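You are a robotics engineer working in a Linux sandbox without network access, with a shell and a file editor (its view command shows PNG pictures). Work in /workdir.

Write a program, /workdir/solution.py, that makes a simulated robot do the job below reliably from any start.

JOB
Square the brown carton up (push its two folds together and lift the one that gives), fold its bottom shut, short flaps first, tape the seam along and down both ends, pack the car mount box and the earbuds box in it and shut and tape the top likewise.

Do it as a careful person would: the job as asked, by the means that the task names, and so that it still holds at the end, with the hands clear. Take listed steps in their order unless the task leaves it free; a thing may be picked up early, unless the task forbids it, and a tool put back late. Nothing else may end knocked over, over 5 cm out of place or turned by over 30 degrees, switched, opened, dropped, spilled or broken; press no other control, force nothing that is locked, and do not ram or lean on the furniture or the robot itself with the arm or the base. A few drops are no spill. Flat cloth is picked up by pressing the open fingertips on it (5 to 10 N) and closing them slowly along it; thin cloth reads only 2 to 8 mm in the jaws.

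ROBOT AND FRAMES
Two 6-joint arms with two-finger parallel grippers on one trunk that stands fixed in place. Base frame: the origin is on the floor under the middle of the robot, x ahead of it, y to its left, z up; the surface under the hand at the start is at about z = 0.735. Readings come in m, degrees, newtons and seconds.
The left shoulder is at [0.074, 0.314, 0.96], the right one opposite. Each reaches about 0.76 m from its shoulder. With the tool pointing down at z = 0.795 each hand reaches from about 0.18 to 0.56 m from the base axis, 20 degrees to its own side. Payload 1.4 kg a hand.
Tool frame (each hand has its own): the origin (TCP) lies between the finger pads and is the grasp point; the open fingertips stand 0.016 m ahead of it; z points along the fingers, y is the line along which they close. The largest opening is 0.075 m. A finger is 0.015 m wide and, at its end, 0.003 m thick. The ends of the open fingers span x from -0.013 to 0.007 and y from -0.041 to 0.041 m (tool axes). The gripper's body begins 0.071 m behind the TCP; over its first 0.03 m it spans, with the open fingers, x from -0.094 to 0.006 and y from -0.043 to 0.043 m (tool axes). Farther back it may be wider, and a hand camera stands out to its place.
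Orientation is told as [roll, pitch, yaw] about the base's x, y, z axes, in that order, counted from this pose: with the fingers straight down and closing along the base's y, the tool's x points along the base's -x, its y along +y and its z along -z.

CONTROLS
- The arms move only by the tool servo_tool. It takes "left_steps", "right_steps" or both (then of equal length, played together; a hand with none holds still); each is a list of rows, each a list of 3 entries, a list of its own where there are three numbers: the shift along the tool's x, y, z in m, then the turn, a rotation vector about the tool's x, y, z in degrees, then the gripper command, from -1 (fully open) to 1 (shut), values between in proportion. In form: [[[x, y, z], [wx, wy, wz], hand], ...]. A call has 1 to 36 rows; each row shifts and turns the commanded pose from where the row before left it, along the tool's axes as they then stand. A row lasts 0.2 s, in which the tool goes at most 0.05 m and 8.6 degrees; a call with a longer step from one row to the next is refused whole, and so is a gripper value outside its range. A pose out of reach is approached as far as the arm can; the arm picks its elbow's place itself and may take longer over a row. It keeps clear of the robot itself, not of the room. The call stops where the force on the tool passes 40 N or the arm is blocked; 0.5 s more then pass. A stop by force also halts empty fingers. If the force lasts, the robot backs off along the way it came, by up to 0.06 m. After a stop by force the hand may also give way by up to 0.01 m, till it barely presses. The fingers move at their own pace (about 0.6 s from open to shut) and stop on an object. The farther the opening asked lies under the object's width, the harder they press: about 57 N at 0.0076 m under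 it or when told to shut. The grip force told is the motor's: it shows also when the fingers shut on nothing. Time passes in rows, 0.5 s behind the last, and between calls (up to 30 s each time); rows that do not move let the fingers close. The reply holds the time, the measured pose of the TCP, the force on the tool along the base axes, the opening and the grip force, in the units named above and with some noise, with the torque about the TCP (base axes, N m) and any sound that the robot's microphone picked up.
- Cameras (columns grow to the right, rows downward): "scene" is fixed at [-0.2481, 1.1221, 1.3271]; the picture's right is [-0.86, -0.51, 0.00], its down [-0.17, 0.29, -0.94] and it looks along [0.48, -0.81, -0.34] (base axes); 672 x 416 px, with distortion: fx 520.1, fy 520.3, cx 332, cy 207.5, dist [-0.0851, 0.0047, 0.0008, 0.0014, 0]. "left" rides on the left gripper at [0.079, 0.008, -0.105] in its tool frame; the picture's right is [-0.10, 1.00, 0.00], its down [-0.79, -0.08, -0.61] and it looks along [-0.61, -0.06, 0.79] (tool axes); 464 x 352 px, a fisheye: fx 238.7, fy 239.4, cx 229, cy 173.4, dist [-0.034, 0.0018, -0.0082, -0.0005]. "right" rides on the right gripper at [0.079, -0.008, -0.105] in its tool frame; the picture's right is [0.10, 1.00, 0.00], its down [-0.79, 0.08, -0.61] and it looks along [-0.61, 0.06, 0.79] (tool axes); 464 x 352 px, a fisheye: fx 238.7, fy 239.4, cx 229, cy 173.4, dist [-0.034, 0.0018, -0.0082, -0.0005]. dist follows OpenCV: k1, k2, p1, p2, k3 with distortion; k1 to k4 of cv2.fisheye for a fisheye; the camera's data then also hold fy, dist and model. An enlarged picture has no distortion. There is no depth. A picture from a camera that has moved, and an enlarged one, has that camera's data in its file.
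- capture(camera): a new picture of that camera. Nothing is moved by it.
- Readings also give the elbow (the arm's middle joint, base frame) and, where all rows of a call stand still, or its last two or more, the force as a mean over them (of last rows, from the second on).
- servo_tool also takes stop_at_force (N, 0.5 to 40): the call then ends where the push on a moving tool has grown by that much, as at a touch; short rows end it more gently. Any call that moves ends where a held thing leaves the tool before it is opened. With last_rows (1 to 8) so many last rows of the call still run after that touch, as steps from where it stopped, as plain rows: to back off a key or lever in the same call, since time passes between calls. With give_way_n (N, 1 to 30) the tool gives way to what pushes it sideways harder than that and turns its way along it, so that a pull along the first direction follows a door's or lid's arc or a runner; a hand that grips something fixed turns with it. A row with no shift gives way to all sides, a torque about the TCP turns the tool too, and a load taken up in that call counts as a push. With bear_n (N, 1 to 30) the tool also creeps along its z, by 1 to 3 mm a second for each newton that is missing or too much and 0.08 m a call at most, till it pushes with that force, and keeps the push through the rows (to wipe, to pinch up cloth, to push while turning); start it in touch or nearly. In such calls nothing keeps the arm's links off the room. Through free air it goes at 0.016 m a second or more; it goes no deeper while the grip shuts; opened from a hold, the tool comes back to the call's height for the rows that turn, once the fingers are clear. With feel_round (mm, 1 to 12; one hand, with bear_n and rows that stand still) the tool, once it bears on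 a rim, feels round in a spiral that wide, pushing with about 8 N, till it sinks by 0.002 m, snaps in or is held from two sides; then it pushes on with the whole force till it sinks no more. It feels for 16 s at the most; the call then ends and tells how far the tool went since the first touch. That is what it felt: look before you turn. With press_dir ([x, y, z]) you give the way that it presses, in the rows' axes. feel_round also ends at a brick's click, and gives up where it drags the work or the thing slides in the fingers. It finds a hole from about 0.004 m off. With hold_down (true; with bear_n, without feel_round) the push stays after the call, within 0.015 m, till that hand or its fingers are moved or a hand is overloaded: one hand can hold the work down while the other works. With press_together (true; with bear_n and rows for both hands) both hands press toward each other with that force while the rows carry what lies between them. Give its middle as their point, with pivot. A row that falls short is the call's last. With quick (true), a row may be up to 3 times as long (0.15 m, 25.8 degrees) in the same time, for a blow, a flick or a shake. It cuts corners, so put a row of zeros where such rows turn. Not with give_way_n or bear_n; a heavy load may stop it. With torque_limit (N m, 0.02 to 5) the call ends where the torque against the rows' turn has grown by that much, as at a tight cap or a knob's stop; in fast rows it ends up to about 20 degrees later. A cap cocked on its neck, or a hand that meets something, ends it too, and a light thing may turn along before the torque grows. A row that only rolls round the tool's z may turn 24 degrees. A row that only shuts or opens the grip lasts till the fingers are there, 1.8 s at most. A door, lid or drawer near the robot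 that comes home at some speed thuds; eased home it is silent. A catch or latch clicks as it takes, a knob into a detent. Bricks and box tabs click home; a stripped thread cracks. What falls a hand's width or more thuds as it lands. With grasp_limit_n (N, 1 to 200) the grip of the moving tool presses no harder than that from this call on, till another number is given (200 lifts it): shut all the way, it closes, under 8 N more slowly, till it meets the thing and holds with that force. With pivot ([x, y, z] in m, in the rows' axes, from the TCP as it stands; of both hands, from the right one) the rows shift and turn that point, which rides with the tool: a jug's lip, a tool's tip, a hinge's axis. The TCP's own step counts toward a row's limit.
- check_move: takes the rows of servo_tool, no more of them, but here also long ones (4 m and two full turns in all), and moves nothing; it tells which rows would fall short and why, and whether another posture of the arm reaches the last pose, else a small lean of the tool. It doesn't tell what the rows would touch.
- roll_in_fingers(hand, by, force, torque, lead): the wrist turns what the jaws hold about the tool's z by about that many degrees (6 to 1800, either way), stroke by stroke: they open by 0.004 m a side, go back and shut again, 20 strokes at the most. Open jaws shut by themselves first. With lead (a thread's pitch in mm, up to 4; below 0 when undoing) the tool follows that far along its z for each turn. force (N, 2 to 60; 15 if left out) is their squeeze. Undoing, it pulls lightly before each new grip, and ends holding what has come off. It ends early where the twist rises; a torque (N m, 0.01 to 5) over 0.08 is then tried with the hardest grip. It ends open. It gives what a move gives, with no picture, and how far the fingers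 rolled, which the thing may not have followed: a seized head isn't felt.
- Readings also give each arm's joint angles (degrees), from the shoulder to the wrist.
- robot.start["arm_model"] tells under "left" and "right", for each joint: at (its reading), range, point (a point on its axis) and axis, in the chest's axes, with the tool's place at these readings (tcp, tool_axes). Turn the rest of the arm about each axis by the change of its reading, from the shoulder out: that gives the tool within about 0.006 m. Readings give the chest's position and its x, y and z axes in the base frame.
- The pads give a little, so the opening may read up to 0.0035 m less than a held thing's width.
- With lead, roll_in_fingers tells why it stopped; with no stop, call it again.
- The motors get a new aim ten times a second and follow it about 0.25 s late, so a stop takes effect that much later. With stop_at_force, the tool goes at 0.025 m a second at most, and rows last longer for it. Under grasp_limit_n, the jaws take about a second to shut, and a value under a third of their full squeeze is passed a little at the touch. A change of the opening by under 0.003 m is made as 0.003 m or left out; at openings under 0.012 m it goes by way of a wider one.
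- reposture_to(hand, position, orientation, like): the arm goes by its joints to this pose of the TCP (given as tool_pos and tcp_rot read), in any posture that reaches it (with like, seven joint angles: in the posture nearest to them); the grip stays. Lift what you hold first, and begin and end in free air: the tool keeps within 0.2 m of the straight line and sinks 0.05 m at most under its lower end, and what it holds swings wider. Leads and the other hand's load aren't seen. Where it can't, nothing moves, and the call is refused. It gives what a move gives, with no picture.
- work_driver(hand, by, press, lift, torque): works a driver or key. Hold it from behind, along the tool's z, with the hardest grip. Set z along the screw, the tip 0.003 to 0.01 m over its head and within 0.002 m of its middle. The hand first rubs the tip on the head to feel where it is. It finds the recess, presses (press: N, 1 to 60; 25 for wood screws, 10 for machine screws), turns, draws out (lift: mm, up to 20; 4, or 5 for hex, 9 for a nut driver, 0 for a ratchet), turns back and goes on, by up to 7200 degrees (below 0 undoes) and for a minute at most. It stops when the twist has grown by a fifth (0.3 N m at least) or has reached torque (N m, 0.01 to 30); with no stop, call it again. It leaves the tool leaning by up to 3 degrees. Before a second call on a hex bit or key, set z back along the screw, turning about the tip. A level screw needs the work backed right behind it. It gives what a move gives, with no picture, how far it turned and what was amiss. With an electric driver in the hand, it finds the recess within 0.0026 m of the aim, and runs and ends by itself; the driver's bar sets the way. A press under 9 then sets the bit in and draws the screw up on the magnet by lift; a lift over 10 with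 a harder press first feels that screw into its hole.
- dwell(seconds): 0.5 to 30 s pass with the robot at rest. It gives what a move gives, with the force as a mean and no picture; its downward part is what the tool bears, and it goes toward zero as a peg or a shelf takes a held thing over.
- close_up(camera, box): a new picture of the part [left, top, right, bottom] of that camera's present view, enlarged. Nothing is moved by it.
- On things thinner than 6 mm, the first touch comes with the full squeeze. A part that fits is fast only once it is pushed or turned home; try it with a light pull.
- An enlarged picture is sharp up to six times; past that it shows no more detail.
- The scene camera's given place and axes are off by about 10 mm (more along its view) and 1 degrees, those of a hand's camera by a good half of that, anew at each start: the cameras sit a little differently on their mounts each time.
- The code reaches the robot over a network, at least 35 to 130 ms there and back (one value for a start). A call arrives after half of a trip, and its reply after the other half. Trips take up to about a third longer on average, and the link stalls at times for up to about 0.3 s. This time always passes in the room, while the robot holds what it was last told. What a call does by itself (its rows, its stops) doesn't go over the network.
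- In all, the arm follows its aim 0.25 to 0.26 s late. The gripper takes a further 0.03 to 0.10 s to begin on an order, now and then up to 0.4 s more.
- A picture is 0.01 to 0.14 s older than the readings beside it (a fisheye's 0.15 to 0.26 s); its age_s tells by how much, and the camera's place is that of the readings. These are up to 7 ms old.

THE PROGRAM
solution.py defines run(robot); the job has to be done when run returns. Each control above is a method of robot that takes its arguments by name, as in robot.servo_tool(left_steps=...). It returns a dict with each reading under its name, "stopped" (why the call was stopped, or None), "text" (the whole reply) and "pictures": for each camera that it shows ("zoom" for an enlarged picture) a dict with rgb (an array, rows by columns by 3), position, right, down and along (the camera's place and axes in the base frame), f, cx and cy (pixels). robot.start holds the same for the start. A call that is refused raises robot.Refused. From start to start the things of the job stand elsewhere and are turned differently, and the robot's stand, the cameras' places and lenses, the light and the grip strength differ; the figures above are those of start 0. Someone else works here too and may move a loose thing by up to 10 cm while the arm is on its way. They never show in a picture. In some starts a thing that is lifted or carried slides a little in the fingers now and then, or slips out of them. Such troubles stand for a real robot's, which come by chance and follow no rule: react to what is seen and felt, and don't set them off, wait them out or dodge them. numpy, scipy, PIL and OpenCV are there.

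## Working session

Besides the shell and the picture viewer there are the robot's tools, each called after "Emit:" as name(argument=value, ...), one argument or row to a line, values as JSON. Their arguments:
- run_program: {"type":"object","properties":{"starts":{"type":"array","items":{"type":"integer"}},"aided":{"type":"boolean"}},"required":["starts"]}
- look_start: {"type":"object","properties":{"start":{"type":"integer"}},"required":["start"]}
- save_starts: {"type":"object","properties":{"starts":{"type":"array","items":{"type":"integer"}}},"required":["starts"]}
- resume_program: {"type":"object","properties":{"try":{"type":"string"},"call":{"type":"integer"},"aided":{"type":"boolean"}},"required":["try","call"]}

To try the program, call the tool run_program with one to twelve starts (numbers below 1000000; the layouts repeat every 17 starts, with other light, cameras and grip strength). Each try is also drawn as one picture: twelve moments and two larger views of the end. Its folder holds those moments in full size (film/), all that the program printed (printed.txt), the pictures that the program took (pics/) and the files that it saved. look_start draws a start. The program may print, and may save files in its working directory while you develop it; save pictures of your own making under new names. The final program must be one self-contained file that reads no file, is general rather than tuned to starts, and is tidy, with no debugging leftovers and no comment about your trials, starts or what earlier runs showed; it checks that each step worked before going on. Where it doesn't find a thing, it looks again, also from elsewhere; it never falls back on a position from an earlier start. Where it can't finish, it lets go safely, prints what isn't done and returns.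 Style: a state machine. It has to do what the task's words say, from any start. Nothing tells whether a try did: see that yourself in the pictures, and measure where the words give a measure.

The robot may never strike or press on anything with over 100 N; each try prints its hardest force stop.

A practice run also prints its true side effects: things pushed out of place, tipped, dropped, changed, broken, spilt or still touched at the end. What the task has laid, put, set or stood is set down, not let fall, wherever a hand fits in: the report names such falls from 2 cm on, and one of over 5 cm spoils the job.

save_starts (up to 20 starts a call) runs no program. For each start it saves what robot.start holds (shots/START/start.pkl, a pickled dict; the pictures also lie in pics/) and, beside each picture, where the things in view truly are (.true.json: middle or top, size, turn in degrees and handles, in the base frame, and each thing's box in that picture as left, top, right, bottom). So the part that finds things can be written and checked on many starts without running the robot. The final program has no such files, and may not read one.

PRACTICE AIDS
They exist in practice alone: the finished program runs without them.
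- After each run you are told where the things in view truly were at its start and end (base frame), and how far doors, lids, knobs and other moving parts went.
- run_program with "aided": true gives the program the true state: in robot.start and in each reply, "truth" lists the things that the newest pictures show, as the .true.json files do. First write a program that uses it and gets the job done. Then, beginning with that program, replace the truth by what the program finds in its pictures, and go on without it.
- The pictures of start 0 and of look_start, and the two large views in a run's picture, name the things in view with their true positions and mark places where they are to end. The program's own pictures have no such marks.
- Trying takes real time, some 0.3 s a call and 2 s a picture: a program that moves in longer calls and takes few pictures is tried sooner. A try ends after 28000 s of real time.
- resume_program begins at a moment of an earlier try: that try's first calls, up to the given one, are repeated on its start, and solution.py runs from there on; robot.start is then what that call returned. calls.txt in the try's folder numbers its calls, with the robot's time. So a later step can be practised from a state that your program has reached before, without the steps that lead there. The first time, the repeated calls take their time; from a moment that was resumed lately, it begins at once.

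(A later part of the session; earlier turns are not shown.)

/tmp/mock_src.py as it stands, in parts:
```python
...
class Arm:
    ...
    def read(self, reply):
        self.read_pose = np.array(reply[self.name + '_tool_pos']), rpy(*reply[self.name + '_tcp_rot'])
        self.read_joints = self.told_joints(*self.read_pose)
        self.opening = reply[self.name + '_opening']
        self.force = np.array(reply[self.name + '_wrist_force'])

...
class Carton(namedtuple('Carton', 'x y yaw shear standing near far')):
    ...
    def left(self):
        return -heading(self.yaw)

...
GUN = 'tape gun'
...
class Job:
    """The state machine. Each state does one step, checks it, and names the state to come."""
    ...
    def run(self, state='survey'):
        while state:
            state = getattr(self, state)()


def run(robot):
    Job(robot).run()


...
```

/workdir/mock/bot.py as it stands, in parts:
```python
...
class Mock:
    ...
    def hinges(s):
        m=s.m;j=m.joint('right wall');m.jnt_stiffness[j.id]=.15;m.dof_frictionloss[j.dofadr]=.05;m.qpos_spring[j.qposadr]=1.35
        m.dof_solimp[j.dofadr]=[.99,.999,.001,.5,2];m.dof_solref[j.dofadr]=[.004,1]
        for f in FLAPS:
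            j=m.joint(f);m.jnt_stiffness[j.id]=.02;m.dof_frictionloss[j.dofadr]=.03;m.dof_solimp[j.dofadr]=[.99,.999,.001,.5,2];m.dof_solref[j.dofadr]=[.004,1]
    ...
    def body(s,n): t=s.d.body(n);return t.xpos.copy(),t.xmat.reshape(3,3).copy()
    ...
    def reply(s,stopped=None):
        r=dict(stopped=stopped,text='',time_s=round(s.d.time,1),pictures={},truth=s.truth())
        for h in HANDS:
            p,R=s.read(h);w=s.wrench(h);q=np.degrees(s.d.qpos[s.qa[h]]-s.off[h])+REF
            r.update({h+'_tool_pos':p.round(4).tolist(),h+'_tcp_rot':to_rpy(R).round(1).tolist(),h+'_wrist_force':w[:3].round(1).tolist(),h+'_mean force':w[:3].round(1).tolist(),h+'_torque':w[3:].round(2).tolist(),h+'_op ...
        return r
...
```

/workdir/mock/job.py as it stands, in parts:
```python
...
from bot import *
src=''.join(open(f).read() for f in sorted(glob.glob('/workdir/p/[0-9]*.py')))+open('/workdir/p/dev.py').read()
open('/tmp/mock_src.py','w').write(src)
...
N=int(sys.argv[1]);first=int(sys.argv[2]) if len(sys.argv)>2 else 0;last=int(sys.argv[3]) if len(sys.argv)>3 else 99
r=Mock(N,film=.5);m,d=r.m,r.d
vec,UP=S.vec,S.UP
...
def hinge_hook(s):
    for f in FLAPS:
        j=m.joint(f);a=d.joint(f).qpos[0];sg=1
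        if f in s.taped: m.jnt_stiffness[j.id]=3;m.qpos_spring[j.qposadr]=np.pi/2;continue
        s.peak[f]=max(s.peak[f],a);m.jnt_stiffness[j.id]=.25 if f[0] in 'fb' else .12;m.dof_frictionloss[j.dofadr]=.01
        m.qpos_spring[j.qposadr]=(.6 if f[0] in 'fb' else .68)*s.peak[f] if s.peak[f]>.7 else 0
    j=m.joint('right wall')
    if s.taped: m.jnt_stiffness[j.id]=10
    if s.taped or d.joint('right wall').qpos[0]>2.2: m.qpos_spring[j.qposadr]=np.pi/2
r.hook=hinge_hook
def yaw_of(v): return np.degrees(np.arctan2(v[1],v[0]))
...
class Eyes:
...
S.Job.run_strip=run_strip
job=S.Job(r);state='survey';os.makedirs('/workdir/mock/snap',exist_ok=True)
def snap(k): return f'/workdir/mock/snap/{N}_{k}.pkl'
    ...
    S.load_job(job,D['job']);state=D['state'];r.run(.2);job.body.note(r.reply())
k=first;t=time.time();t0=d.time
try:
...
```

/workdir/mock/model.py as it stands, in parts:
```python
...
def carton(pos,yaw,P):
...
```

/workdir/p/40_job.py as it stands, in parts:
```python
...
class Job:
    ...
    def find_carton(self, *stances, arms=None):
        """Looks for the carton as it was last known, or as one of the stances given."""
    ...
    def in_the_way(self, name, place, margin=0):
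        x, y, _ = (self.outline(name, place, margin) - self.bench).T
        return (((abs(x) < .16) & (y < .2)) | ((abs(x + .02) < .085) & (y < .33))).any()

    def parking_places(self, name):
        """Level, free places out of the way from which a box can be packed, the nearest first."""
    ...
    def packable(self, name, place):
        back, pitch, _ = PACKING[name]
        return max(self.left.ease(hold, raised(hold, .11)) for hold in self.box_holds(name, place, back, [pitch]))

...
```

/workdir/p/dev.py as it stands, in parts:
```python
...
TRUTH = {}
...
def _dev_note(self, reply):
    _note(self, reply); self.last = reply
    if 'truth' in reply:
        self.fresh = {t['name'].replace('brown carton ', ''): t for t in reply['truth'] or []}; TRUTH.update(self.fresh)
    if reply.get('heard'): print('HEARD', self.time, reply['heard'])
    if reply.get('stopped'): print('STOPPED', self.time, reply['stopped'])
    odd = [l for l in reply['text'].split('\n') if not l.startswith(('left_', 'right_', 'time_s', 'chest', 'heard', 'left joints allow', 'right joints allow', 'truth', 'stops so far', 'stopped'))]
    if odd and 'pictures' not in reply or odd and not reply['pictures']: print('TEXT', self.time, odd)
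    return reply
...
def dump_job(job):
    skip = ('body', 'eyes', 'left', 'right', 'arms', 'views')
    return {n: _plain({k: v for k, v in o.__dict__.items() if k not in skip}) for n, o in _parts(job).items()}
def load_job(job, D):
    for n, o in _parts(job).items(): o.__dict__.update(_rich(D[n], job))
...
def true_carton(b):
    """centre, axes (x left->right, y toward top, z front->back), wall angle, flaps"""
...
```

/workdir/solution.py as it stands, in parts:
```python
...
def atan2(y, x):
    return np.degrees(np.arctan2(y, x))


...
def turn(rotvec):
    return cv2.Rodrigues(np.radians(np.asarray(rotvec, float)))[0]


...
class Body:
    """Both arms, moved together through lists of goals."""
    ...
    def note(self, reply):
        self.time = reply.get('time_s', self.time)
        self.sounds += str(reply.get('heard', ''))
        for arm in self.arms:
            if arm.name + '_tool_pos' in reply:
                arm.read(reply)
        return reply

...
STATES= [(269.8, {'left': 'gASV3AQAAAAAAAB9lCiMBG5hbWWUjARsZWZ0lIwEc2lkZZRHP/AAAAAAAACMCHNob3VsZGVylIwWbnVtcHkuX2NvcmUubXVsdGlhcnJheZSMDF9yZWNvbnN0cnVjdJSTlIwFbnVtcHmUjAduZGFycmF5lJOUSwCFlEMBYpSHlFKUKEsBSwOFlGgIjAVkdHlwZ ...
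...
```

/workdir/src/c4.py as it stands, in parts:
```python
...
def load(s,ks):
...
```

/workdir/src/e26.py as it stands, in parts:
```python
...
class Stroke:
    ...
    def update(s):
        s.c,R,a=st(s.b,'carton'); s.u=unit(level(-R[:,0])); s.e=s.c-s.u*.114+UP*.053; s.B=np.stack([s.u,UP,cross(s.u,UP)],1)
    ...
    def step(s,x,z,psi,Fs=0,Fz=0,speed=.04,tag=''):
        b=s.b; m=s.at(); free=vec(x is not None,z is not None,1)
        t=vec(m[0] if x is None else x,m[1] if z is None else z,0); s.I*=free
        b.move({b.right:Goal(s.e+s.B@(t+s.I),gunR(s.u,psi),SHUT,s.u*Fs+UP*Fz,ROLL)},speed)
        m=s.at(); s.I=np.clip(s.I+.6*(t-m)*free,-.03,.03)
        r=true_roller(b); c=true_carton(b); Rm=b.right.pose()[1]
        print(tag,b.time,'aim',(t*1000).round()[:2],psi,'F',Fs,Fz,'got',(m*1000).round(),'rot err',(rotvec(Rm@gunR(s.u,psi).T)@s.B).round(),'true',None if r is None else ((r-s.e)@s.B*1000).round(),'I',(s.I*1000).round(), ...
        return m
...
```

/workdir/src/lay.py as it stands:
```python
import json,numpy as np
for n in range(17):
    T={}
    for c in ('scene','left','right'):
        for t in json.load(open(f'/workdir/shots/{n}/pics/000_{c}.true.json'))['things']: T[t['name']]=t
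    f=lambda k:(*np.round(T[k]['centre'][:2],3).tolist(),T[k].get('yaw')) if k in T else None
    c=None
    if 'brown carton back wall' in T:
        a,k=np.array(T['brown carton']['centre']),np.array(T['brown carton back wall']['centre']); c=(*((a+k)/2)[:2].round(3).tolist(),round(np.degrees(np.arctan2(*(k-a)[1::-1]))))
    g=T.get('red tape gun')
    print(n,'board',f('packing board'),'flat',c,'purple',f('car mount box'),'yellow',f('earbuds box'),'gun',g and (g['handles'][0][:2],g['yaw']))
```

```bash
cd /workdir; python3 - <<'E'
s=open('/workdir/mock/job.py').read()
s=s.replace("    if s.taped: m.jnt_stiffness[j.id]=10\n","    m.qpos_spring[j.qposadr]=1.45 if d.joint('right wall').qpos[0]>.35 else 0\n    if s.taped: m.jnt_stiffness[j.id]=10\n")
s=s.replace("r=Mock(N,film=.5)","_h=Mock.hinges\ndef hinges(s): _h(s);s.m.qpos_spring[s.m.joint('right wall').qposadr]=0\nMock.hinges=hinges\nr=Mock(N,film=.5)")
s=s.replace("if s.taped or d.joint('right wall').qpos[0]>2.2:","if s.taped:")
open('/workdir/mock/job.py','w').write(s)
s=open('/workdir/p/dev.py').read()
s=s.replace("for l in reply['text'].split('\\n') if not l.startswith","for l in reply['text'].split('\\n') if l and not l.startswith")
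open('/workdir/p/dev.py','w').write(s)
E
python3 src/lay.py 2>&1 | tail -22
cat > /tmp/t.py <<'E'
import sys;sys.argv=['x','0','0','0']
exec(open('/workdir/mock/job.py').read())
print(job.places,job.bench,job.board)
for name in S.BOXES:
    print(name,job.in_the_way(name,job.places[name]),job.packable(name,job.places[name]))
    print(list(job.parking_places(name))[:5])
    for yaw in (-60,-30,0,30,60,90):
        print(yaw);print(np.array([[job.packable(name,vec(x,y,yaw)) for y in (.1,.2,.3,.4,.48)] for x in (.25,.3,.35,.4,.45,.5,.55)]).round().astype(int).T)
    break
E
python3 /tmp/t.py
```

```text
0 board None flat (0.435, -0.085, -90) purple (0.335, 0.272, -138.0) yellow (0.555, 0.281, 176.0) gun ([0.39, -0.47], 10.0)
1 board (0.543, -0.145, -90.0) flat (0.507, -0.127, -80) purple (0.368, 0.131, 159.0) yellow (0.564, 0.208, -107.0) gun None
2 board (0.489, -0.08, -91.0) flat (0.439, -0.08, -91) purple (0.344, 0.224, 51.0) yellow (0.566, 0.289, 146.0) gun None
3 board (0.378, -0.223, -90.0) flat (0.328, -0.223, -90) purple (0.257, 0.044, -131.0) yellow (0.46, 0.151, 121.0) gun None
4 board (0.393, -0.18, -89.0) flat (0.321, -0.242, -101) purple (0.334, 0.076, -123.0) yellow (0.406, 0.219, 39.0) gun ([0.303, -0.565], 11.0)
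5 board (0.536, -0.216, -91.0) flat (0.528, -0.252, -60) purple (0.366, 0.139, -159.0) yellow (0.404, 0.02, 107.0) gun ([0.435, -0.598], 9.0)
6 board (0.485, -0.13, -90.0) flat (0.492, -0.126, -91) purple (0.302, 0.129, 174.0) yellow (0.431, 0.185, 5.0) gun None
7 board None flat (0.486, -0.092, -90) purple (0.583, 0.193, 132.0) yellow (0.436, 0.303, 115.0) gun ([0.444, -0.476], 10.0)
8 board (0.531, -0.126, -89.0) flat (0.484, -0.056, -83) purple (0.473, 0.197, -72.0) yellow (0.594, 0.204, 74.0) gun ([0.442, -0.511], 11.0)
9 board (0.432, -0.097, -90.0) flat (0.382, -0.088, -76) purple (0.369, 0.296, 50.0) yellow (0.487, 0.193, -43.0) gun None
10 board (0.381, -0.247, -90.0) flat (0.394, -0.202, -11) purple (0.289, 0.134, -74.0) yellow (0.412, 0.028, -9.0) gun None
11 board (0.435, -0.145, -90.0) flat (0.408, -0.068, -86) purple (0.302, 0.176, -105.0) yellow (0.517, 0.202, -61.0) gun None
12 board (0.387, -0.32, -89.0) flat (0.399, -0.275, -14) purple (0.261, 0.039, 18.0) yellow (0.416, -0.012, -47.0) gun None
13 board (0.538, -0.236, -89.0) flat (0.488, -0.236, -89) purple (0.374, 0.132, -52.0) yellow (0.58, 0.041, -157.0) gun None
14 board (0.435, -0.246, -91.0) flat (0.374, -0.182, -85) purple (0.334, 0.151, -102.0) yellow (0.473, 0.083, 105.0) gun None
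15 board (0.445, -0.228, -90.0) flat (0.43, -0.258, -80) purple (0.355, 0.022, 37.0) yellow (0.466, 0.079, 21.0) gun None
16 board (0.425, -0.178, -90.0) flat None purple (0.293, 0.186, 4.0) yellow (0.478, 0.186, -22.0) gun ([0.331, -0.563], 10.0)
== 0 survey t=0
   c [ 0.435 -0.085  0.745] x [ 0. -1. -0.] top [1. 0. 0.] wall 2 [0, 0, 0, 0, 0, 0, 0, 0] 
sim 20 real 1 calls 6 pics 12 {'car mount box': [0.335, 0.272, -48.0], 'earbuds box': [0.555, 0.281, 86.0], 'tape gun': [0.388, -0.47, 10.0]}
{'car mount box': array([  0.335,   0.272, -48.   ]), 'earbuds box': array([ 0.555,  0.281, 86.   ]), 'tape gun': array([ 0.388, -0.47 , 10.   ])} [0.435 0.025 0.   ] [ 0.485 -0.085  0.   ]
car mount box True 26.886013093521342
[array([ 0.3 ,  0.44, 15.  ])]
-60
[[  9  23  20  15   6 -20 -22]
 [  9  27  25  21  15   5 -11]
 [  9  29  28  25  19  11   1]
 [  9  31  29  26  20  15   8]
 [  9  27  30  27  22  13 -18]]
-30
[[  4  17  19  13   4 -25 -54]
 [  4  17  23  19  12   0 -36]
 [  4  17  25  22  15   5 -26]
 [  4  17  26  22  15   4 -18]
 [  4  15  26  21  13  -2  -9]]
0
[[  4  15  21  15   5 -23 -38]
 [  4  15  24  19  12   0 -37]
 [  4  15  24  20  14   3 -30]
 [  4  15  24  19  12   0 -37]
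 [  4  13  23  17   9 -16 -41]]
30
[[  4  17  24  19  11  -4  -7]
 [  4  17  26  22  15   4 -18]
 [  4  17  25  22  15   5 -26]
 [  4  17  23  19  12   0 -36]
 [  4  15  21  16   7 -17 -52]]
60
[[  9  24  29  24  18   9 -26]
 [  9  31  29  26  20  15   8]
 [  9  29  28  25  19  11   1]
 [  9  27  25  21  15   5 -11]
 [  9  26  22  18  10 -10 -20]]
90
[[  9  26  23  19  12   7 -19]
 [  9  30  28  25  20  19   5]
 [  9  32  31  29  25  18   5]
 [  9  30  28  25  20  19   5]
 [  9  28  26  22  15   9 -13]]
```

```bash
cd /workdir; python3 - <<'E'
s=open('/workdir/mock/job.py').read()
s=s.replace("r=Mock(N,film=.5)","r=Mock(N,lay={'car mount box':(.3,.445,-80),'earbuds box':(.46,.445,-90)} if os.environ.get('FAR') else None,film=.5)")
open('/workdir/mock/job.py','w').write(s)
E
FAR=1 python3 mock/job.py 0 2>&1 | tail -70
```

```text
== 0 survey t=0
   c [ 0.435 -0.085  0.745] x [ 0. -1. -0.] top [1. 0. 0.] wall 2 [0, 0, 0, 0, 0, 0, 0, 0] 
== 1 make_room t=20
   c [ 0.435 -0.085  0.745] x [ 0. -1. -0.] top [1. 0. 0.] wall 2 [0, 0, 0, 0, 0, 0, 0, 0] 
== 2 place_flat t=20
   c [ 0.435 -0.085  0.745] x [ 0. -1. -0.] top [ 1.  0. -0.] wall 2 [0, 0, 0, 0, 0, 0, 0, 0] 
== 3 square t=23
   c [ 0.437 -0.086  0.745] x [-0.05 -1.   -0.  ] top [ 1.   -0.05  0.  ] wall 1 [0, 0, 0, 0, 0, 1, 0, 0] 
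== 4 ease_creases t=39
Traceback (most recent call last):
  File "/workdir/mock/job.py", line 68, in <module>
    t0=d.time;r.hits={};print('==',k,state,'t=%.0f'%d.time,flush=True);state=getattr(job,state)();k+=1
                                                                             ~~~~~~~~~~~~~~~~~~^^
  File "/tmp/mock_src.py", line 1122, in ease_creases
    raise Trouble('the carton does not stay square')
mock_src.Trouble: the carton does not stay square
{}
sim 61 real 2 calls 20 pics 18 {'car mount box': [0.3, 0.445, 9.999], 'earbuds box': [0.46, 0.445, 0.0], 'tape gun': [0.388, -0.47, 10.001]}
```

```bash
cd /workdir; FAR=1 python3 mock/job.py 0 3 3 2>&1 | tail; cat src/e4.py; cat src/e13.py
```

```text
== 3 square t=23
   c [ 0.437 -0.086  0.745] x [-0.05 -1.   -0.  ] top [ 1.   -0.05  0.  ] wall 1 [0, 0, 0, 0, 0, 1, 0, 0] 
sim 39 real 1 calls 7 pics 0 {'car mount box': [0.3, 0.445, 9.999], 'earbuds box': [0.46, 0.445, 0.0], 'tape gun': [0.388, -0.47, 10.001]}
def square(b):
    RL=rpy(-35,0,0); RR=rpy(22,0,0)
    x=0.435; yl,yr=0.102,-0.272
    via(b,left=[(*tip(A(x,yl+.025,.83),RL),1),(*tip(A(x,yl+.025,.76),RL),1)],right=[(*tip(A(x,yr-.025,.83),RR),1),(*tip(A(x,yr-.025,.76),RR),1)])
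    via(b,v=.01,left=[(*tip(A(x,yl+.025,.735),RL),1),(*tip(A(x,yl-.015,.735),RL),1),(*tip(A(x,yl-.025,.735),RL),1)],right=[(*tip(A(x,yr-.025,.735),RR),1),(*tip(A(x,yr+.02,.737),RR),1),(*tip(A(x,yr+.05,.78),RR),1)])
    for k in range(1,9):
        b.go2((*tip(A(x,yl-.025-.006*k,.735),RL),1),(*tip(A(x,yr+.05+.015*k,.78+.008*k),RR),1),v=.008)
        d=np.linalg.norm(b.pose('left')[0]-b.pose('right')[0]); b.show('k%d d=%.3f'%(k,d),['right'])
        if d<0.35: break
    c,R,a=st(b,'popped')
    B=c+R@A(.112-.0765*np.cos(np.radians(a)),0,-.0765*np.sin(np.radians(a)))
    for top in (90,100,115):
        def P(a): t=np.radians(a); return A(x,B[1]-.13*np.cos(t)-.002,.743+.13*np.sin(t))
        RR=rpy(30,-5,0)
        via(b,v=.015,left=[(*tip(A(x,B[1]+.222,.736),rpy(-35-max(0,top-95),0,0)),1)]*2,right=[(*tip(P(top-15),RR),1),(*tip(P(top),RR),1)]); st(b,'push')
        b.go('right',*tip(P(top)+A(0,-.05,0),RR)); c,R,a=st(b,'rel')
        if a>87: break
def flip(b,th0,th1,z1,zc=.90):
    c,R,a=box_pose(b); S=(('left',1),('right',-1))
    g=lambda th:30+max(0,15-th)*1.0
    jgo(b,**{h:(*clamp_pose(c+A(0,0,.05),th0,sg,.18,g(th0)),-1) for h,sg in S})
    via(b,**{h:[(*clamp_pose(c,th0,sg,.14,g(th0)),-1)] for h,sg in S})
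    via(b,v=.008,**{h:[(*clamp_pose(c,th0,sg,.088,g(th0)),-1)] for h,sg in S}); b.show('clamp'); st(b,'clamp')
    W={h:[] for h,_ in S}
    for k in np.linspace(0,1,7)[1:]:
        th=th0+(th1-th0)*k; cc=A(.43,0,0)*k+c*(1-k); cc[2]=.741+.127*abs(np.sin(np.radians(th)))+.079*abs(np.cos(np.radians(th)))+.015
        for h,sg in S: W[h].append((*clamp_pose(cc,th,sg,.088,g(th)),-1))
    via(b,v=.02,w=5,**W); st(b,'turned')
    cc[2]=z1-.012
    via(b,v=.008,**{h:[(*clamp_pose(cc,th,sg,.088,g(th)),-1),(*clamp_pose(cc,th,sg,.14,g(th)),-1)] for h,sg in S}); st(b,'set')
def run(robot):
    b = Bot(robot)
    square(b)
    via(b,left=[(*tip(A(.42,.19,.85),rpy(-35,0,0)),1)],right=[(*tip(A(.42,-.2,.88),rpy(30,0,0)),1)]); st(b)
    flip(b,0,90,.868)
    c,R,a=box_pose(b); S=(('left',1),('right',-1)); u=-R[:,0]; u[2]=0; u=unit(u); up=A(0,0,1)
    def P(sg,a,r=.055):
        t=np.radians(a); ga=np.radians(55-max(0,a-30)*.3)
        Rr=frame(-sg*u*np.sin(ga)-up*np.cos(ga),x=sg*u)
        return (*tip(c+sg*u*(.112-r*np.sin(t)+.004*np.cos(t))+up*(.047+r*np.cos(t)+.004*np.sin(t)),Rr),1)
    jgo(b,**{h:(P(sg,-20)[0]+sg*u*.03,*P(sg,-20)[1:]) for h,sg in S})
    for top in (45,90,130):
        via(b,v=.015,**{h:[P(sg,a) for a in np.arange(-15,top+1,15)]+[P(sg,top)] for h,sg in S}); b.show(); st(b,'push%d'%top)
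        via(b,**{h:[P(sg,a) for a in np.arange(top,-20,-30)]+[P(sg,-20)] for h,sg in S}); st(b,'rel')
    robot.dwell(seconds=4); st(b,'later')
S=(('left',1),('right',-1)); UP=A(0,0,1)
def shortP(c,R,sg,ang,r=.05,roll=30,pit=-28):
    u=unit(-R[:,0]*[1,1,0]); n=u*sg
    t=np.radians(ang); H=c+sg*u*.112+UP*.047
    return (*tip(H+n*(-r*np.sin(t)+.004*np.cos(t))+UP*(r*np.cos(t)+.004*np.sin(t)),rv(np.cross(u,UP)*-sg*roll)@rpy(0,pit,0)),1)
def overbend(b,hold):
    c,R,a=box_pose(b); f=c-R@A(.0765*np.cos(np.radians(a)),0,.0765*np.sin(np.radians(a)))
    P=lambda t,d:(*tip(f+R@A(.03+.153*np.cos(np.radians(t)),0,.153*np.sin(np.radians(t))+d),rpy(15,-12,0)),1)
    jgo(b,right=(A(.36,-.22,.99),rpy(0,-30,0),1),left=(A(.35,.40,.98),rpy(0,-10,0),-1))
    via(b,right=[P(a,.04)]); via(b,v=.012,right=[P(a,-.01),P(100,-.012),P(115,-.012),P(135,-.018)]); b.show('',['right']); st(b,'bent')
    b.r.dwell(seconds=hold)
    via(b,v=.008,right=[P(115,0),P(100,.004),P(90,.02),P(90,.06)]); st(b,'rel'); b.r.dwell(seconds=3); st(b,'later')
def flip(b):
    c,R,a=box_pose(b); yaw=np.degrees(np.arctan2(R[1,1],R[0,1]))
    p,Rr=flap_pinch(c,0,-22,30,-1,yaw)
    jgo(b,right=(p-Rr[:,2]*.06+A(0,0,.05),Rr,-1))
    via(b,right=[(p-Rr[:,2]*.06+A(0,0,-.02),Rr,-1)])
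    via(b,v=.015,right=[(p+A(0,0,-.012),Rr,-1),(p,Rr,-1)])
    b.go('right',g=1,n=5); st(b,'shut')
    def W(th,foot,ph,dz,g):
        t=np.radians(th); return (*flap_pinch(tipped(foot-.127*np.cos(t)+.0765*np.sin(t),c[1] if th<46 else -.03,th)+UP*dz,th,ph,40,-1,yaw),g)
    via(b,v=.015,w=4,right=[W(20,.52,-18,0,1),W(45,.43,-15,.01,1),W(50,.35,-15,.012,1)]); st(b,'hang')
    via(b,v=.015,w=4,right=[W(50,.35,-15,-.012,1),W(72,.35,-5,-.01,1)]); st(b,'72')
    b.go('right',g=.45,n=3); st(b,'loose')
    via(b,v=.01,w=4,right=[W(82,.35,5,0,.45),W(92,.35,12,0,.45)]); st(b,'90')
    p,Rr=b.cmd['right']; b.go('right',p-Rr[:,2]*.08+UP*.01); st(b,'clear')
def run(robot):
    b = Bot(robot); st(b,'s0'); overbend(b,20); flip(b)
    c,R,a=box_pose(b)
    P=lambda sg,ang,r=.05: shortP(c,R,sg,ang,r,roll=35-max(0,ang)*.2,pit=-22)
    jgo(b,right=(A(.42,-.2,1.08),rpy(30,-45,0),1),left=(A(.42,.25,1.05),rpy(-30,-40,0),1))
    jgo(b,**{h:(P(sg,-20)[0]+A(0,sg*.02,0),*P(sg,-20)[1:]) for h,sg in S})
    for top in (45,90,125):
        via(b,v=.015,**{h:[P(sg,x) for x in np.arange(-15,top+1,15)]+[P(sg,top)] for h,sg in S}); b.show(); st(b,'push%d'%top)
        if b.truth['left bottom flap']['now']<15: return
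        via(b,**{h:[P(sg,x) for x in np.arange(top,-20,-30)]+[P(sg,-20)] for h,sg in S}); c,R,a=st(b,'rel')
    robot.dwell(seconds=4); st(b,'later')
```

View /workdir/v/m.png

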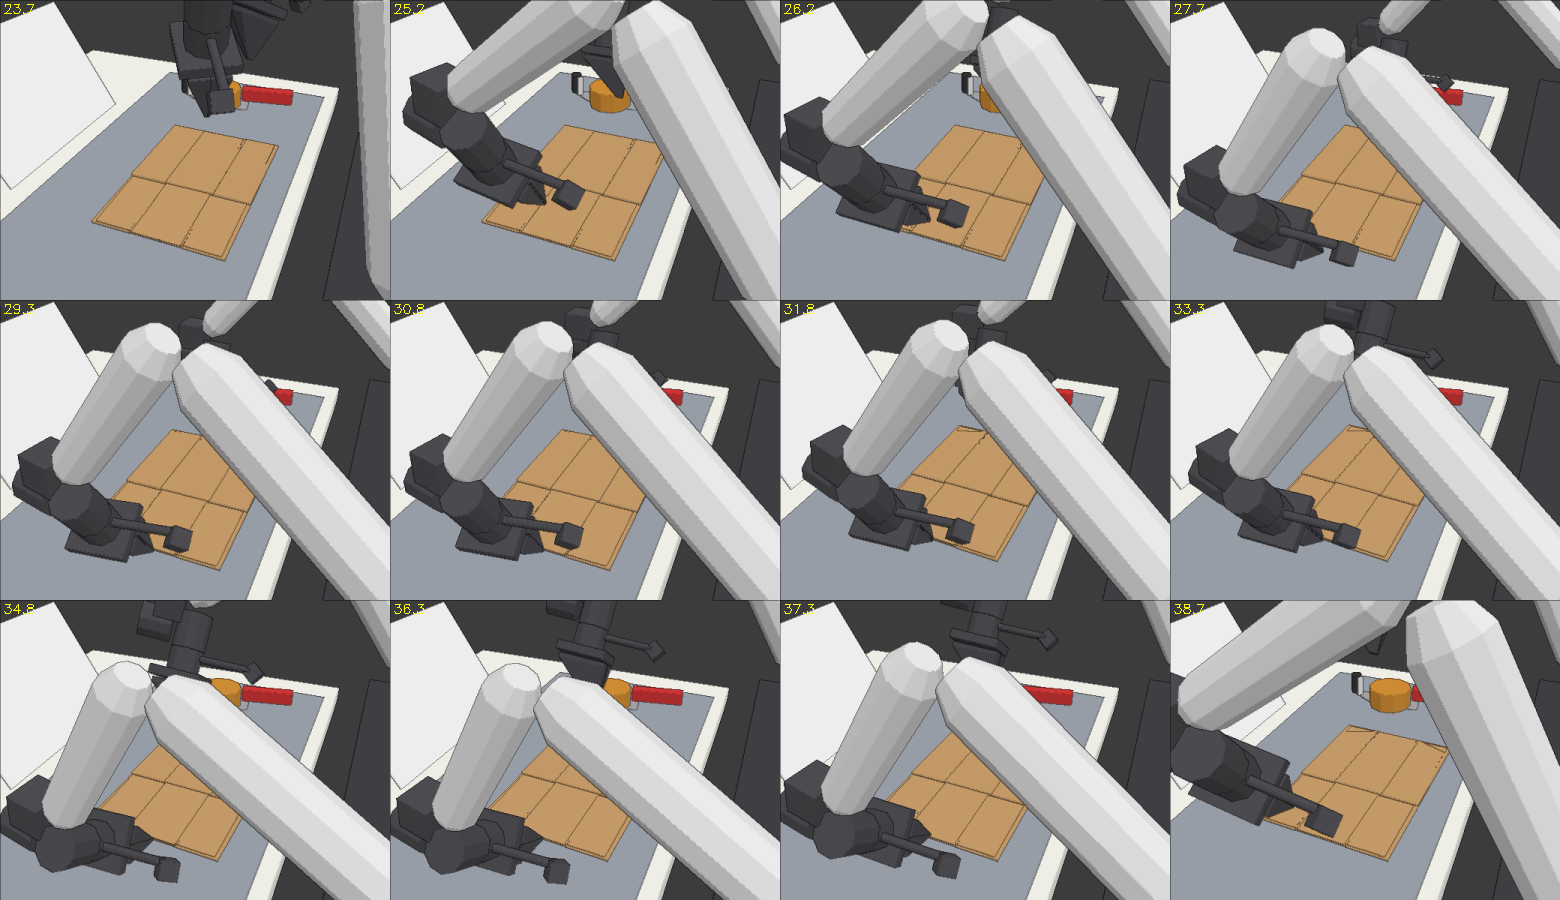

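```bash
cd /workdir; python3 - <<'E'
s=open('/workdir/mock/job.py').read()
s=s.replace("1.45 if d.joint('right wall').qpos[0]>.35 else 0","1.6 if d.joint('right wall').qpos[0]>.35 or (state=='square' and d.time>t0+6.5) else 0\n    m.jnt_stiffness[j.id]=.4")
s=s.replace("r.hook=hinge_hook","r.hook=hinge_hook;state='survey';t0=0")
open('/workdir/mock/job.py','w').write(s)
E
FAR=1 python3 mock/job.py 0 3 2>&1 | tail -70
```

```text
== 3 square t=24
Traceback (most recent call last):
  File "/tmp/mock_src.py", line 1077, in square
    self.body.move({left: [finger(left, -.025, h, -35) for h in (.02, -.01)],
    ~~~~~~~~~~~~~~^^^^^^^^^^^^^^^^^^^^^^^^^^^^^^^^^^^^^^^^^^^^^^^^^^^^^^^^^^^
  File "/tmp/mock_src.py", line 297, in move
    self.play({arm: plan[1:] for arm, plan in plans.items()}, **options)
    ~~~~~~~~~^^^^^^^^^^^^^^^^^^^^^^^^^^^^^^^^^^^^^^^^^^^^^^^^^^^^^^^^^^^
  File "/tmp/mock_src.py", line 273, in play
    raise Trouble(reply['stopped'] or 'a pose was out of reach')
mock_src.Trouble: the force on the tool passed its limit
STOPPED 27.7 the force on the tool passed its limit
{}
sim 28 real 0 calls 2 pics 0 {'car mount box': [0.3, 0.445, 9.999], 'earbuds box': [0.46, 0.445, 0.0], 'tape gun': [0.388, -0.47, 10.001]}
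```

```bash
cd /workdir; sed -i "s/r.hook=hinge_hook;state='survey';t0=0/r.hook=hinge_hook;state='survey';t0=1e9/" mock/job.py; FAR=1 python3 mock/job.py 0 2>&1 | tail -70
```

```text
== 0 survey t=0
   c [ 0.435 -0.085  0.745] x [ 0. -1. -0.] top [ 1.  0. -0.] wall 2 [0, 0, 0, 0, 0, 0, 0, 0] 
== 1 make_room t=20
   c [ 0.435 -0.085  0.745] x [ 0. -1. -0.] top [ 1.  0. -0.] wall 2 [0, 0, 0, 0, 0, 0, 0, 0] 
== 2 place_flat t=20
   c [ 0.435 -0.085  0.745] x [ 0. -1. -0.] top [ 1.  0. -0.] wall 2 [0, 0, 0, 0, 0, 0, 0, 0] 
== 3 square t=23
   c [ 0.419 -0.03   0.852] x [ 0.03 -0.08 -1.  ] top [ 0.92  0.4  -0.  ] wall 85 [1, 1, 1, 1, 1, 2, 1, 1] 
== 4 ease_creases t=39
Traceback (most recent call last):
  File "/workdir/mock/job.py", line 69, in <module>
    t0=d.time;r.hits={};print('==',k,state,'t=%.0f'%d.time,flush=True);state=getattr(job,state)();k+=1
                                                                             ~~~~~~~~~~~~~~~~~~^^
  File "/tmp/mock_src.py", line 1122, in ease_creases
    raise Trouble('the carton does not stay square')
mock_src.Trouble: the carton does not stay square
{}
sim 61 real 2 calls 20 pics 18 {'car mount box': [0.3, 0.445, 9.999], 'earbuds box': [0.46, 0.445, 0.0], 'tape gun': [0.388, -0.47, 10.001]}
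```

```bash
cd /workdir; python3 - <<'E'
s=open('/workdir/mock/job.py').read()
s=s.replace(" or (state=='square' and d.time>t0+6.5)","").replace("m.jnt_stiffness[j.id]=.4","m.jnt_stiffness[j.id]=.2")
s=s.replace("job=S.Job(r)","""def teleport(c,R):
    for n in('right wall','left wall','back wall'): d.joint(n).qpos=np.pi/2
    d.joint('carton').qpos=[*(c-R@vec(0,0,.075)),*Rot.from_matrix(R).as_quat()[[3,0,1,2]]];d.qvel[:]=0;r.run(.5)
_sq=S.Job.square
def square(s):
    o=_sq(s);teleport(vec(s.carton.x,s.carton.y,.741+.0775),Rz(-90));return o
S.Job.square=square
job=S.Job(r)""")
open('/workdir/mock/job.py','w').write(s)
E
FAR=1 python3 mock/job.py 0 3 2>&1 | tail -70
```

```text
== 3 square t=23
   c [ 0.444 -0.019  0.818] x [ 0. -1.  0.] top [1. 0. 0.] wall 87 [0, 0, 0, 0, 1, 1, 0, 0] 
== 4 ease_creases t=39
   c [0.444 0.01  0.812] x [ 0.01 -1.    0.  ] top [1.   0.01 0.  ] wall 113 [0, 0, 0, 0, 0, 0, -1, -1] 
== 5 tip_up t=59
!! reach left [0.308 0.245 1.17 ] [  0. -24. -60.] [ 24.  12.  61.  87.  76. -33.] 1.2
!! reach right [ 0.308 -0.195  1.17 ] [ -0. -24.  60.] [ 32.  18.  54.  87.  79. -26.] 1.1
   c [0.368 0.036 0.867] x [-0.1  -0.99  0.  ] top [ 0. -0. -1.] wall 88 [0, 2, -2, -1, -1, 1, -2, 0] 
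== 6 fold_short_flaps t=79
   c [0.368 0.033 0.867] x [-0.14 -0.99 -0.  ] top [ 0. -0. -1.] wall 89 [-2, 0, 112, -1, -1, 2, 111, 0] {('left_w4', 'right_w4'): (86.8, 89.1, 1.6), ('front bottom flap', 'right_body'): (89.1, 89.4, 0.5)}
== 7 fold_long_flaps t=93
Traceback (most recent call last):
  File "/workdir/mock/job.py", line 76, in <module>
    t0=d.time;r.hits={};print('==',k,state,'t=%.0f'%d.time,flush=True);state=getattr(job,state)();k+=1
                                                                             ~~~~~~~~~~~~~~~~~~^^
  File "/tmp/mock_src.py", line 1220, in fold_long_flaps
    raise Trouble('the long flaps do not go down')
mock_src.Trouble: the long flaps do not go down
{('left_fa', 'right_body'): (99.0, 99.9, 10.7)}
sim 112 real 5 calls 43 pics 10 {'car mount box': [0.3, 0.445, 9.999], 'earbuds box': [0.46, 0.445, 0.0], 'tape gun': [0.388, -0.47, 10.001]}
```

```bash
cd /workdir; cat src/vt.py; cat mont.py; ls runs/045_start0 runs/048_start0; head -5 runs/048_start0/calls.txt; cat src/e29.py
```

```text
import glob,json,pickle,base64,sys,time
for f in sorted(glob.glob('/workdir/p/[0-9]*.py')): exec(open(f).read())
np.set_printoptions(precision=3,suppress=True,linewidth=220)
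def draw(v,blocks,sc=2,reach=3,rows=None):
    im=cv2.resize(np.ascontiguousarray(v.lens['rgb'][...,::-1]),None,fx=sc,fy=sc,interpolation=cv2.INTER_CUBIC)
    h=cv2.resize(v.hidden,None,fx=sc,fy=sc,interpolation=0)>0; im[h]=im[h]//2+np.uint8([60,0,0])
    e=v.edges(blocks,reach)
    if e:
        P=v.project(placed(blocks,e.owners,e.places))
        for p,s,d in zip(P,e.strength,e.shift): cv2.circle(im,tuple(np.int32(((p+.5)*sc-.5)*4)),3 if sc<2 else 5,(0,255,0) if s>.3 and abs(d)<1 else (0,255,255) if s>.3 else (0,0,255),-1,shift=2)
    return im[:int(rows*sc)] if rows else im
def mont(ims,cols,fn='/workdir/v/a.png'):
    H,W=max(i.shape[0] for i in ims),max(i.shape[1] for i in ims)
    ims=[cv2.copyMakeBorder(i,0,H-i.shape[0],0,W-i.shape[1],0) for i in ims]; ims+=[ims[0]*0]*(-len(ims)%cols)
    cv2.imwrite(fn,np.vstack([np.hstack(ims[i:i+cols]) for i in range(0,len(ims),cols)]))
def things(L): return {t['name'].replace('brown carton ',''):t for t in L}
import sys,cv2,numpy as np,glob
# mont.py out cols scale files...
out,cols,sc=sys.argv[1],int(sys.argv[2]),float(sys.argv[3])
ims=[cv2.imread(f) for f in sys.argv[4:]]
ims=[cv2.resize(i,None,fx=sc,fy=sc,interpolation=cv2.INTER_AREA if sc<1 else cv2.INTER_CUBIC) for i in ims]
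H=max(i.shape[0] for i in ims);W=max(i.shape[1] for i in ims)
rows=(len(ims)+cols-1)//cols
M=np.zeros((rows*H,cols*W,3),np.uint8)
for k,(i,f) in enumerate(zip(ims,sys.argv[4:])):
    cv2.putText(i,f.split('/')[-1][:-4],(3,12),0,0.42,(0,255,255),1)
    M[k//cols*H:k//cols*H+i.shape[0],k%cols*W:k%cols*W+i.shape[1]]=i
cv2.imwrite(out,M)
runs/045_start0:
calib.pkl
calls.txt
film
film.png
pics
printed.txt
solution.py
state.txt

runs/048_start0:
calls.txt
film
film.png
pics
printed.txt
solution.py
state.txt
1 4.4 s servo_tool
2 7.8 s servo_tool
3 9.1 s servo_tool
4 10.3 s servo_tool
5 11.5 s servo_tool
def lean(u,sg,be,pit=0):
    return turn(u*-pit)@frame(-sg*u*sin(be)-UP*cos(be),x=sg*u)
def run(robot):
    b=Body(robot); restore(b); L,Rt=b.arms
    for a in b.arms: b.anchor(a)
    c,R,_=st(b,'s0'); u=unit(level(-R[:,0]))
    def P(a,ang,r=.055,d=.005,be=25,M=0):
        n=u*a.side; m=n*cos(ang)+UP*sin(ang)
        return Goal(c+n*.112+UP*.047+r*(-n*sin(ang)+UP*cos(ang))+d*m,lean(u,a.side,be,10),SHUT,-m*M/r)
    b.move({a:P(a,40,d=.04,be=35) for a in b.arms},by_joints=True)
    for hold in (0,10,20,30,60):
        b.move({a:[P(a,x,be=be,M=.35) for x,be in ((60,30),(85,25),(110,20),(130,15))] for a in b.arms},.06); st(b,'pushed'); show(b,'')
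        for k in range(0,hold,30): b.wait(min(hold,30))
        st(b,'held %d'%hold)
        b.move({a:[P(a,x,be=be,d=d) for x,be,d in ((110,20,.01),(85,25,.02),(60,30,.03))] for a in b.arms},.1); c,R,_=st(b,'rel'); u=unit(level(-R[:,0]))
    b.wait(30); cap(b); st(b,'later')
```

```bash
cd /workdir; cat > src/r.py <<'E'


# ---- dev runner
CALLS = [0]
_note2 = Body.note
def _count(self, reply):
    CALLS[0] += 1
    return _note2(self, reply)
Body.note = _count
AIDED = [False]
SHOTS = []
_take = Eyes.take
def _dev_take(self, arm):
    v = _take(self, arm)
    SHOTS.append(dict(call=CALLS[0], lens={k: x for k, x in v.lens.items() if k != 'rgb'}, png=cv2.imencode('.png', v.lens['rgb'])[1], arm=arm.name,
                      joints={a.name: q for a, q in v.joints.items()}, openings={a.name: o for a, o in v.openings.items()}, truth=self.body.last.get('truth')))
    v.call = CALLS[0]
    return v
Eyes.take = _dev_take
def fmt(c): return '(%.3f %.3f yaw %.0f sh %.0f %s %s)' % (*c[:4], 'UP' if c.standing else 'ly', c.near)
def truth_line(b):
    if not AIDED[0]: return ''
    try: c, R, a, f = true_carton(b)
    except Exception: return 'no truth'
    return 'TRUE %s yaw %.0f top %s wall %.0f %s' % (c, atan2(R[1, 0], R[0, 0]), R[:, 1].round(2), a, f)
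_match = Job.match
def _dev_match(self, stances):
    t = _time.process_time(); q, c = _match(self, stances)
    print('  see #%d q=%.2f' % (self.views[-1].call, q), fmt(c), '%.1fs' % (_time.process_time() - t), truth_line(self.body))
    return q, c
Job.match = _dev_match
_spot = Job.spot
def _dev_spot(self, name, views, guess, spans):
    p = _spot(self, name, views, guess, spans); T = TRUTH.get(name) or next((t for k, t in TRUTH.items() if 'gun' in k and name == GUN), None)
    print('  spot #%d' % views[-1].call, name, p, T and (T.get('handles') and T['handles'][0] or T['centre'], T.get('yaw')))
    return p
Job.spot = _dev_spot
def run(robot):
    s0 = robot.start; AIDED[0] = 'truth' in s0
    found = [s for s in STATES if abs(s['time'] - s0['time_s']) < .06 and np.allclose(s['left'], s0['left_tool_pos'], atol=.002)] if s0['time_s'] > 0 else []
    if found:
        S = found[-1]; job = Job.__new__(Job); job.body = Body(robot); job.eyes = Eyes.__new__(Eyes); job.eyes.body = job.body
        job.left, job.right = job.arms = job.body.arms; load_job(job, S['job']); job.body.note(s0); state = S['state']; CALLS[0] = S['call']; TRUTH.update(S.get('truth', {}))
        for k, v in globals().get('DEFAULTS', {}).items(): job.__dict__.setdefault(k, v)
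    else:
        assert s0['time_s'] == 0
        job, state = Job(robot), 'survey'; job.body.note(s0); CALLS[0] = 0
    b, saved, counts = job.body, [], {}
    def entered(name):
        saved.append(dict(time=b.time, left=b.last['left_tool_pos'] if 'left_tool_pos' in b.last else b.left.read_pose[0], call=CALLS[0], state=name, job=dump_job(job), truth=dict(TRUTH)))
        pickle.dump(saved, open('states.pkl', 'wb')); pickle.dump(SHOTS, open('shots.pkl', 'wb'))
        print('== %s t=%.0f call %d' % (name, b.time, CALLS[0]))
    class Enough(BaseException): pass
    def wrapped(name):
        f = getattr(job, name)
        def g():
            entered(name); counts[name] = counts.get(name, 0) + 1
            if (name, counts[name]) == STOP or name == STOP: raise Enough
            try: return f()
            except Trouble as t:
                print('TROUBLE t=%.0f call %d' % (b.time, CALLS[0]), t)
                if HALT: raise Enough
                raise
        return g
    if 'experiment' in globals(): 
        try: experiment(job)
        finally: entered(state)
        return
    for name in STATE_NAMES: setattr(job, name, wrapped(name))
    try: job.run(state); entered('end')
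    except Enough: pass
    finally: pickle.dump(SHOTS, open('shots.pkl', 'wb'))
STATE_NAMES = [n for n in 'survey make_room place_flat square ease_creases tip_up fold_short_flaps fold_long_flaps turn_gun tape spin turn_over pack return_gun'.split() + globals().get('MORE_STATES', []) if hasattr(Job, n)]
E
cat > mk.sh <<'E'
#!/bin/bash
# [HALT=0] [X=src/eN.py] mk.sh STOP [run prefix:call ...]   (STOP: state name, "name,2" or none)
cd /workdir; cat p/[0-9]*.py p/dev.py > solution.py
python3 - "$@" >> solution.py <<'P'
import sys,glob,pickle,base64,os,zlib
st=sys.argv[1]; print('STOP =',repr((st.split(',')[0],int(st.split(',')[1])) if ',' in st else st)); print('HALT =',os.environ.get('HALT','1'))
L=[]
for a in sys.argv[2:]:
    r,c=a.split(':'); S=[s for f in glob.glob(f'/workdir/runs/{r}*/states.pkl') for s in pickle.load(open(f,'rb')) if s['call']==int(c)]
    assert S,a; L+=S[-1:]; print(a,S[-1]['state'],S[-1]['time'],file=sys.stderr)
print('import zlib; STATES = pickle.loads(zlib.decompress(base64.b64decode(%r)))'%base64.b64encode(zlib.compress(pickle.dumps(L))))
P
cat $X src/r.py >> solution.py; python3 -m py_compile solution.py
E
python3 - <<'E'
s=open('/workdir/mock/job.py').read()
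s=s.replace("state=getattr(job,state)();k+=1","state=step(state);k+=1")
s=s.replace("k=first;t=time.time()","""def step(state):
    try: return getattr(job,state)()
    except S.Trouble as e:
        print('TROUBLE',e)
        if state=='fold_long_flaps':
            e='top' if r.body('carton')[1][2,1]>0 else 'bottom'
            for w,a in (('front',53),('back',53),('rightw',97),('leftw',97)): f=f'{w} {e} flap';d.joint(f).qpos=np.radians(a);r.peak[f]=np.radians(a)/(.6 if w[0] in 'fb' else .68)
            job.carton=job.carton._replace(near=S.SPRUNG);job.find_carton();return 'tape' if job.gun_home is not None else 'turn_gun'
        raise
k=first;t=time.time()""")
s=s.replace("job=S.Job(r)","""_tu=S.Job.tip_up
def tip_up(s):
    o=_tu(s);teleport(vec(.435,.025,.8685),S.turn(S.Y*90)@Rz(-90));s.find_carton();return o
S.Job.tip_up=tip_up
job=S.Job(r)""")
open('/workdir/mock/job.py','w').write(s)
E
FAR=1 python3 mock/job.py 0 5 2>&1 | tail -70
```

```text
== 10 spin t=211
Traceback (most recent call last):
  File "/workdir/mock/job.py", line 89, in <module>
    t0=d.time;r.hits={};print('==',k,state,'t=%.0f'%d.time,flush=True);state=step(state);k+=1
                                                                             ~~~~^^^^^^^
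  File "/workdir/mock/job.py", line 77, in step
    try: return getattr(job,state)()
                ~~~~~~~~~~~~~~~~~~^^
  File "/tmp/mock_src.py", line 1332, in spin
    raise Trouble('the carton does not turn round')
mock_src.Trouble: the carton does not turn round
MOCK: reach t=211.4 left [ 18.  44.  25.  87.  77. -33.] -0.6
MOCK: reach t=211.4 right [ 28.  45.  26.  86.  79. -29.] -0.1
MOCK: reach t=211.6 left [ 15.  45.  25.  87.  79. -29.] -0.6
MOCK: reach t=211.6 right [ 31.  46.  26.  86.  81. -26.] -0.1
MOCK: reach t=211.8 left [ 13.  45.  25.  83.  80. -25.] -0.5
MOCK: reach t=211.8 right [ 34.  47.  26.  82.  82. -23.] -0.1
MOCK: reach t=212.0 right [ 37.  48.  26.  76.  83. -19.] -0.1
!! reach right [0.582 0.137 0.918] [ -0. -50.  40.] [40. 75. 14. 41. 90. -0.] -14.2
!! reach right [0.592 0.14  0.918] [ -0. -50.  40.] [40. 75. 14. 41. 90.  0.] -21.7
MOCK: reach t=218.9 right [39. 76. 26. 41. 91.  0.] -0.2
MOCK: reach t=219.1 right [39. 77. 26. 41. 91.  0.] -0.2
MOCK: reach t=219.3 right [39. 77. 26. 40. 91.  0.] -0.2
MOCK: reach t=219.5 right [39. 77. 26. 40. 91.  0.] -0.2
MOCK: reach t=219.7 right [39. 77. 26. 39. 91.  0.] -0.2
!! reach right [0.601 0.126 0.95 ] [  0. -50.  38.] [38. 72. 14. 44. 90.  0.] -27.7
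!! reach right [0.609 0.132 0.988] [ -0. -50.  38.] [38. 69. 14. 48. 90. -0.] -45.6
MOCK: reach t=220.5 right [38. 76. 26. 40. 91.  0.] -0.2
MOCK: reach t=220.7 right [38. 71. 26. 43. 91.  0.] -0.2
MOCK: reach t=220.9 right [38. 69. 26. 46. 91.  0.] -0.2
MOCK: reach t=221.1 right [38. 67. 26. 48. 91.  0.] -0.2
!! reach left [0.394 0.464 1.17 ] [  0. -24. -60.] [-13.  43.  14. 116.  67. -72.] -28.2
!! reach right [0.394 0.024 1.17 ] [ -0. -24.  60.] [ 47.  53.  14.  90.  85. -12.] -110.8
MOCK: reach t=222.0 right [39. 65. 26. 52. 90. -2.] -0.2
MOCK: reach t=222.2 right [40. 64. 26. 56. 89. -3.] -0.2
MOCK: reach t=222.4 right [41. 62. 26. 61. 89. -4.] -0.2
MOCK: reach t=222.6 right [42. 61. 26. 65. 88. -6.] -0.2
MOCK: reach t=222.8 right [42. 59. 26. 69. 88. -7.] -0.2
MOCK: reach t=223.0 right [43. 57. 26. 73. 87. -8.] -0.1
MOCK: reach t=223.2 right [44. 56. 26. 78. 87. -9.] -0.1
MOCK: reach t=223.4 right [ 45.  54.  26.  82.  86. -10.] -0.1
MOCK: reach t=223.6 right [ 46.  53.  26.  86.  86. -12.] -0.1
MOCK: reach t=223.8 left [-13.  44.  25.  87.  67. -72.] -0.5
MOCK: reach t=223.8 right [ 47.  51.  26.  86.  85. -13.] -0.1
MOCK: reach t=224.9 left [-10.  40.  25.  87.  70. -62.] -0.5
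MOCK: reach t=224.9 right [ 50.  50.  26.  82.  87. -11.] -0.1
MOCK: reach t=225.1 right [52. 50. 26. 75. 87. -9.] -0.1
!! reach left [0.308 0.433 1.17 ] [  0. -24. -60.] [-11.  11.  62.  99.  67. -69.] -11.1
!! reach right [ 0.308 -0.008  1.17 ] [ -0. -24.  60.] [52. 48. 14. 95. 87. -8.] -54.7
MOCK: reach t=236.7 right [50. 45. 26. 85. 88. -7.] -0.1
MOCK: reach t=236.9 right [51. 47. 26. 86. 87. -8.] -0.1
MOCK: reach t=237.1 right [52. 48. 26. 86. 87. -8.] -0.1
MOCK: reach t=238.3 right [53. 44. 26. 86. 88. -7.] -0.1
!! reach left [0.264 0.436 1.17 ] [  0. -24. -60.] [-14.   2.  72.  99.  67. -72.] -10.9
!! reach right [ 0.264 -0.004  1.17 ] [ -0. -24.  60.] [56. 46. 14. 96. 88. -3.] -40.3
MOCK: reach t=249.3 right [54. 44. 26. 86. 89. -3.] -0.1
MOCK: reach t=249.5 right [55. 46. 26. 86. 89. -4.] -0.1
MOCK: reach t=249.7 right [56. 47. 26. 86. 89. -4.] -0.1
MOCK: reach t=250.8 right [55. 43. 26. 86. 89. -3.] -0.1
!! reach left [0.268 0.397 1.17 ] [  0. -24. -60.] [ -5.  -0.  74.  95.  68. -63.] -7.1
!! reach right [ 0.268 -0.043  1.17 ] [ -0. -24.  60.] [53. 44. 14. 99. 87. -7.] -23.6
MOCK: reach t=260.4 right [52. 43. 26. 86. 88. -6.] -0.1
MOCK: reach t=260.6 right [53. 45. 26. 86. 88. -7.] -0.1
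MOCK: reach t=261.8 right [52. 40. 26. 86. 88. -6.] -0.1
!! reach left [0.277 0.36  1.17 ] [  0. -24. -60.] [  4.   1.  74.  92.  70. -54.] -3.8
!! reach right [ 0.277 -0.081  1.17 ] [ -0. -24.  60.] [ 49.  39.  20.  97.  85. -10.] -9.4
MOCK: reach t=271.2 right [ 49.  39.  26.  86.  86. -11.] -0.1
TROUBLE the carton does not turn round
{('front bottom flap', 'left_cam'): (214.5, 216.0, 10.7), ('left_upper', 'right_w4'): (227.0, 227.3, 4.2)}
sim 272 real 12 calls 110 pics 25 {'car mount box': [0.3, 0.445, 9.999], 'earbuds box': [0.46, 0.445, -0.075], 'tape gun': [0.356, -0.534, 48.004]}
```

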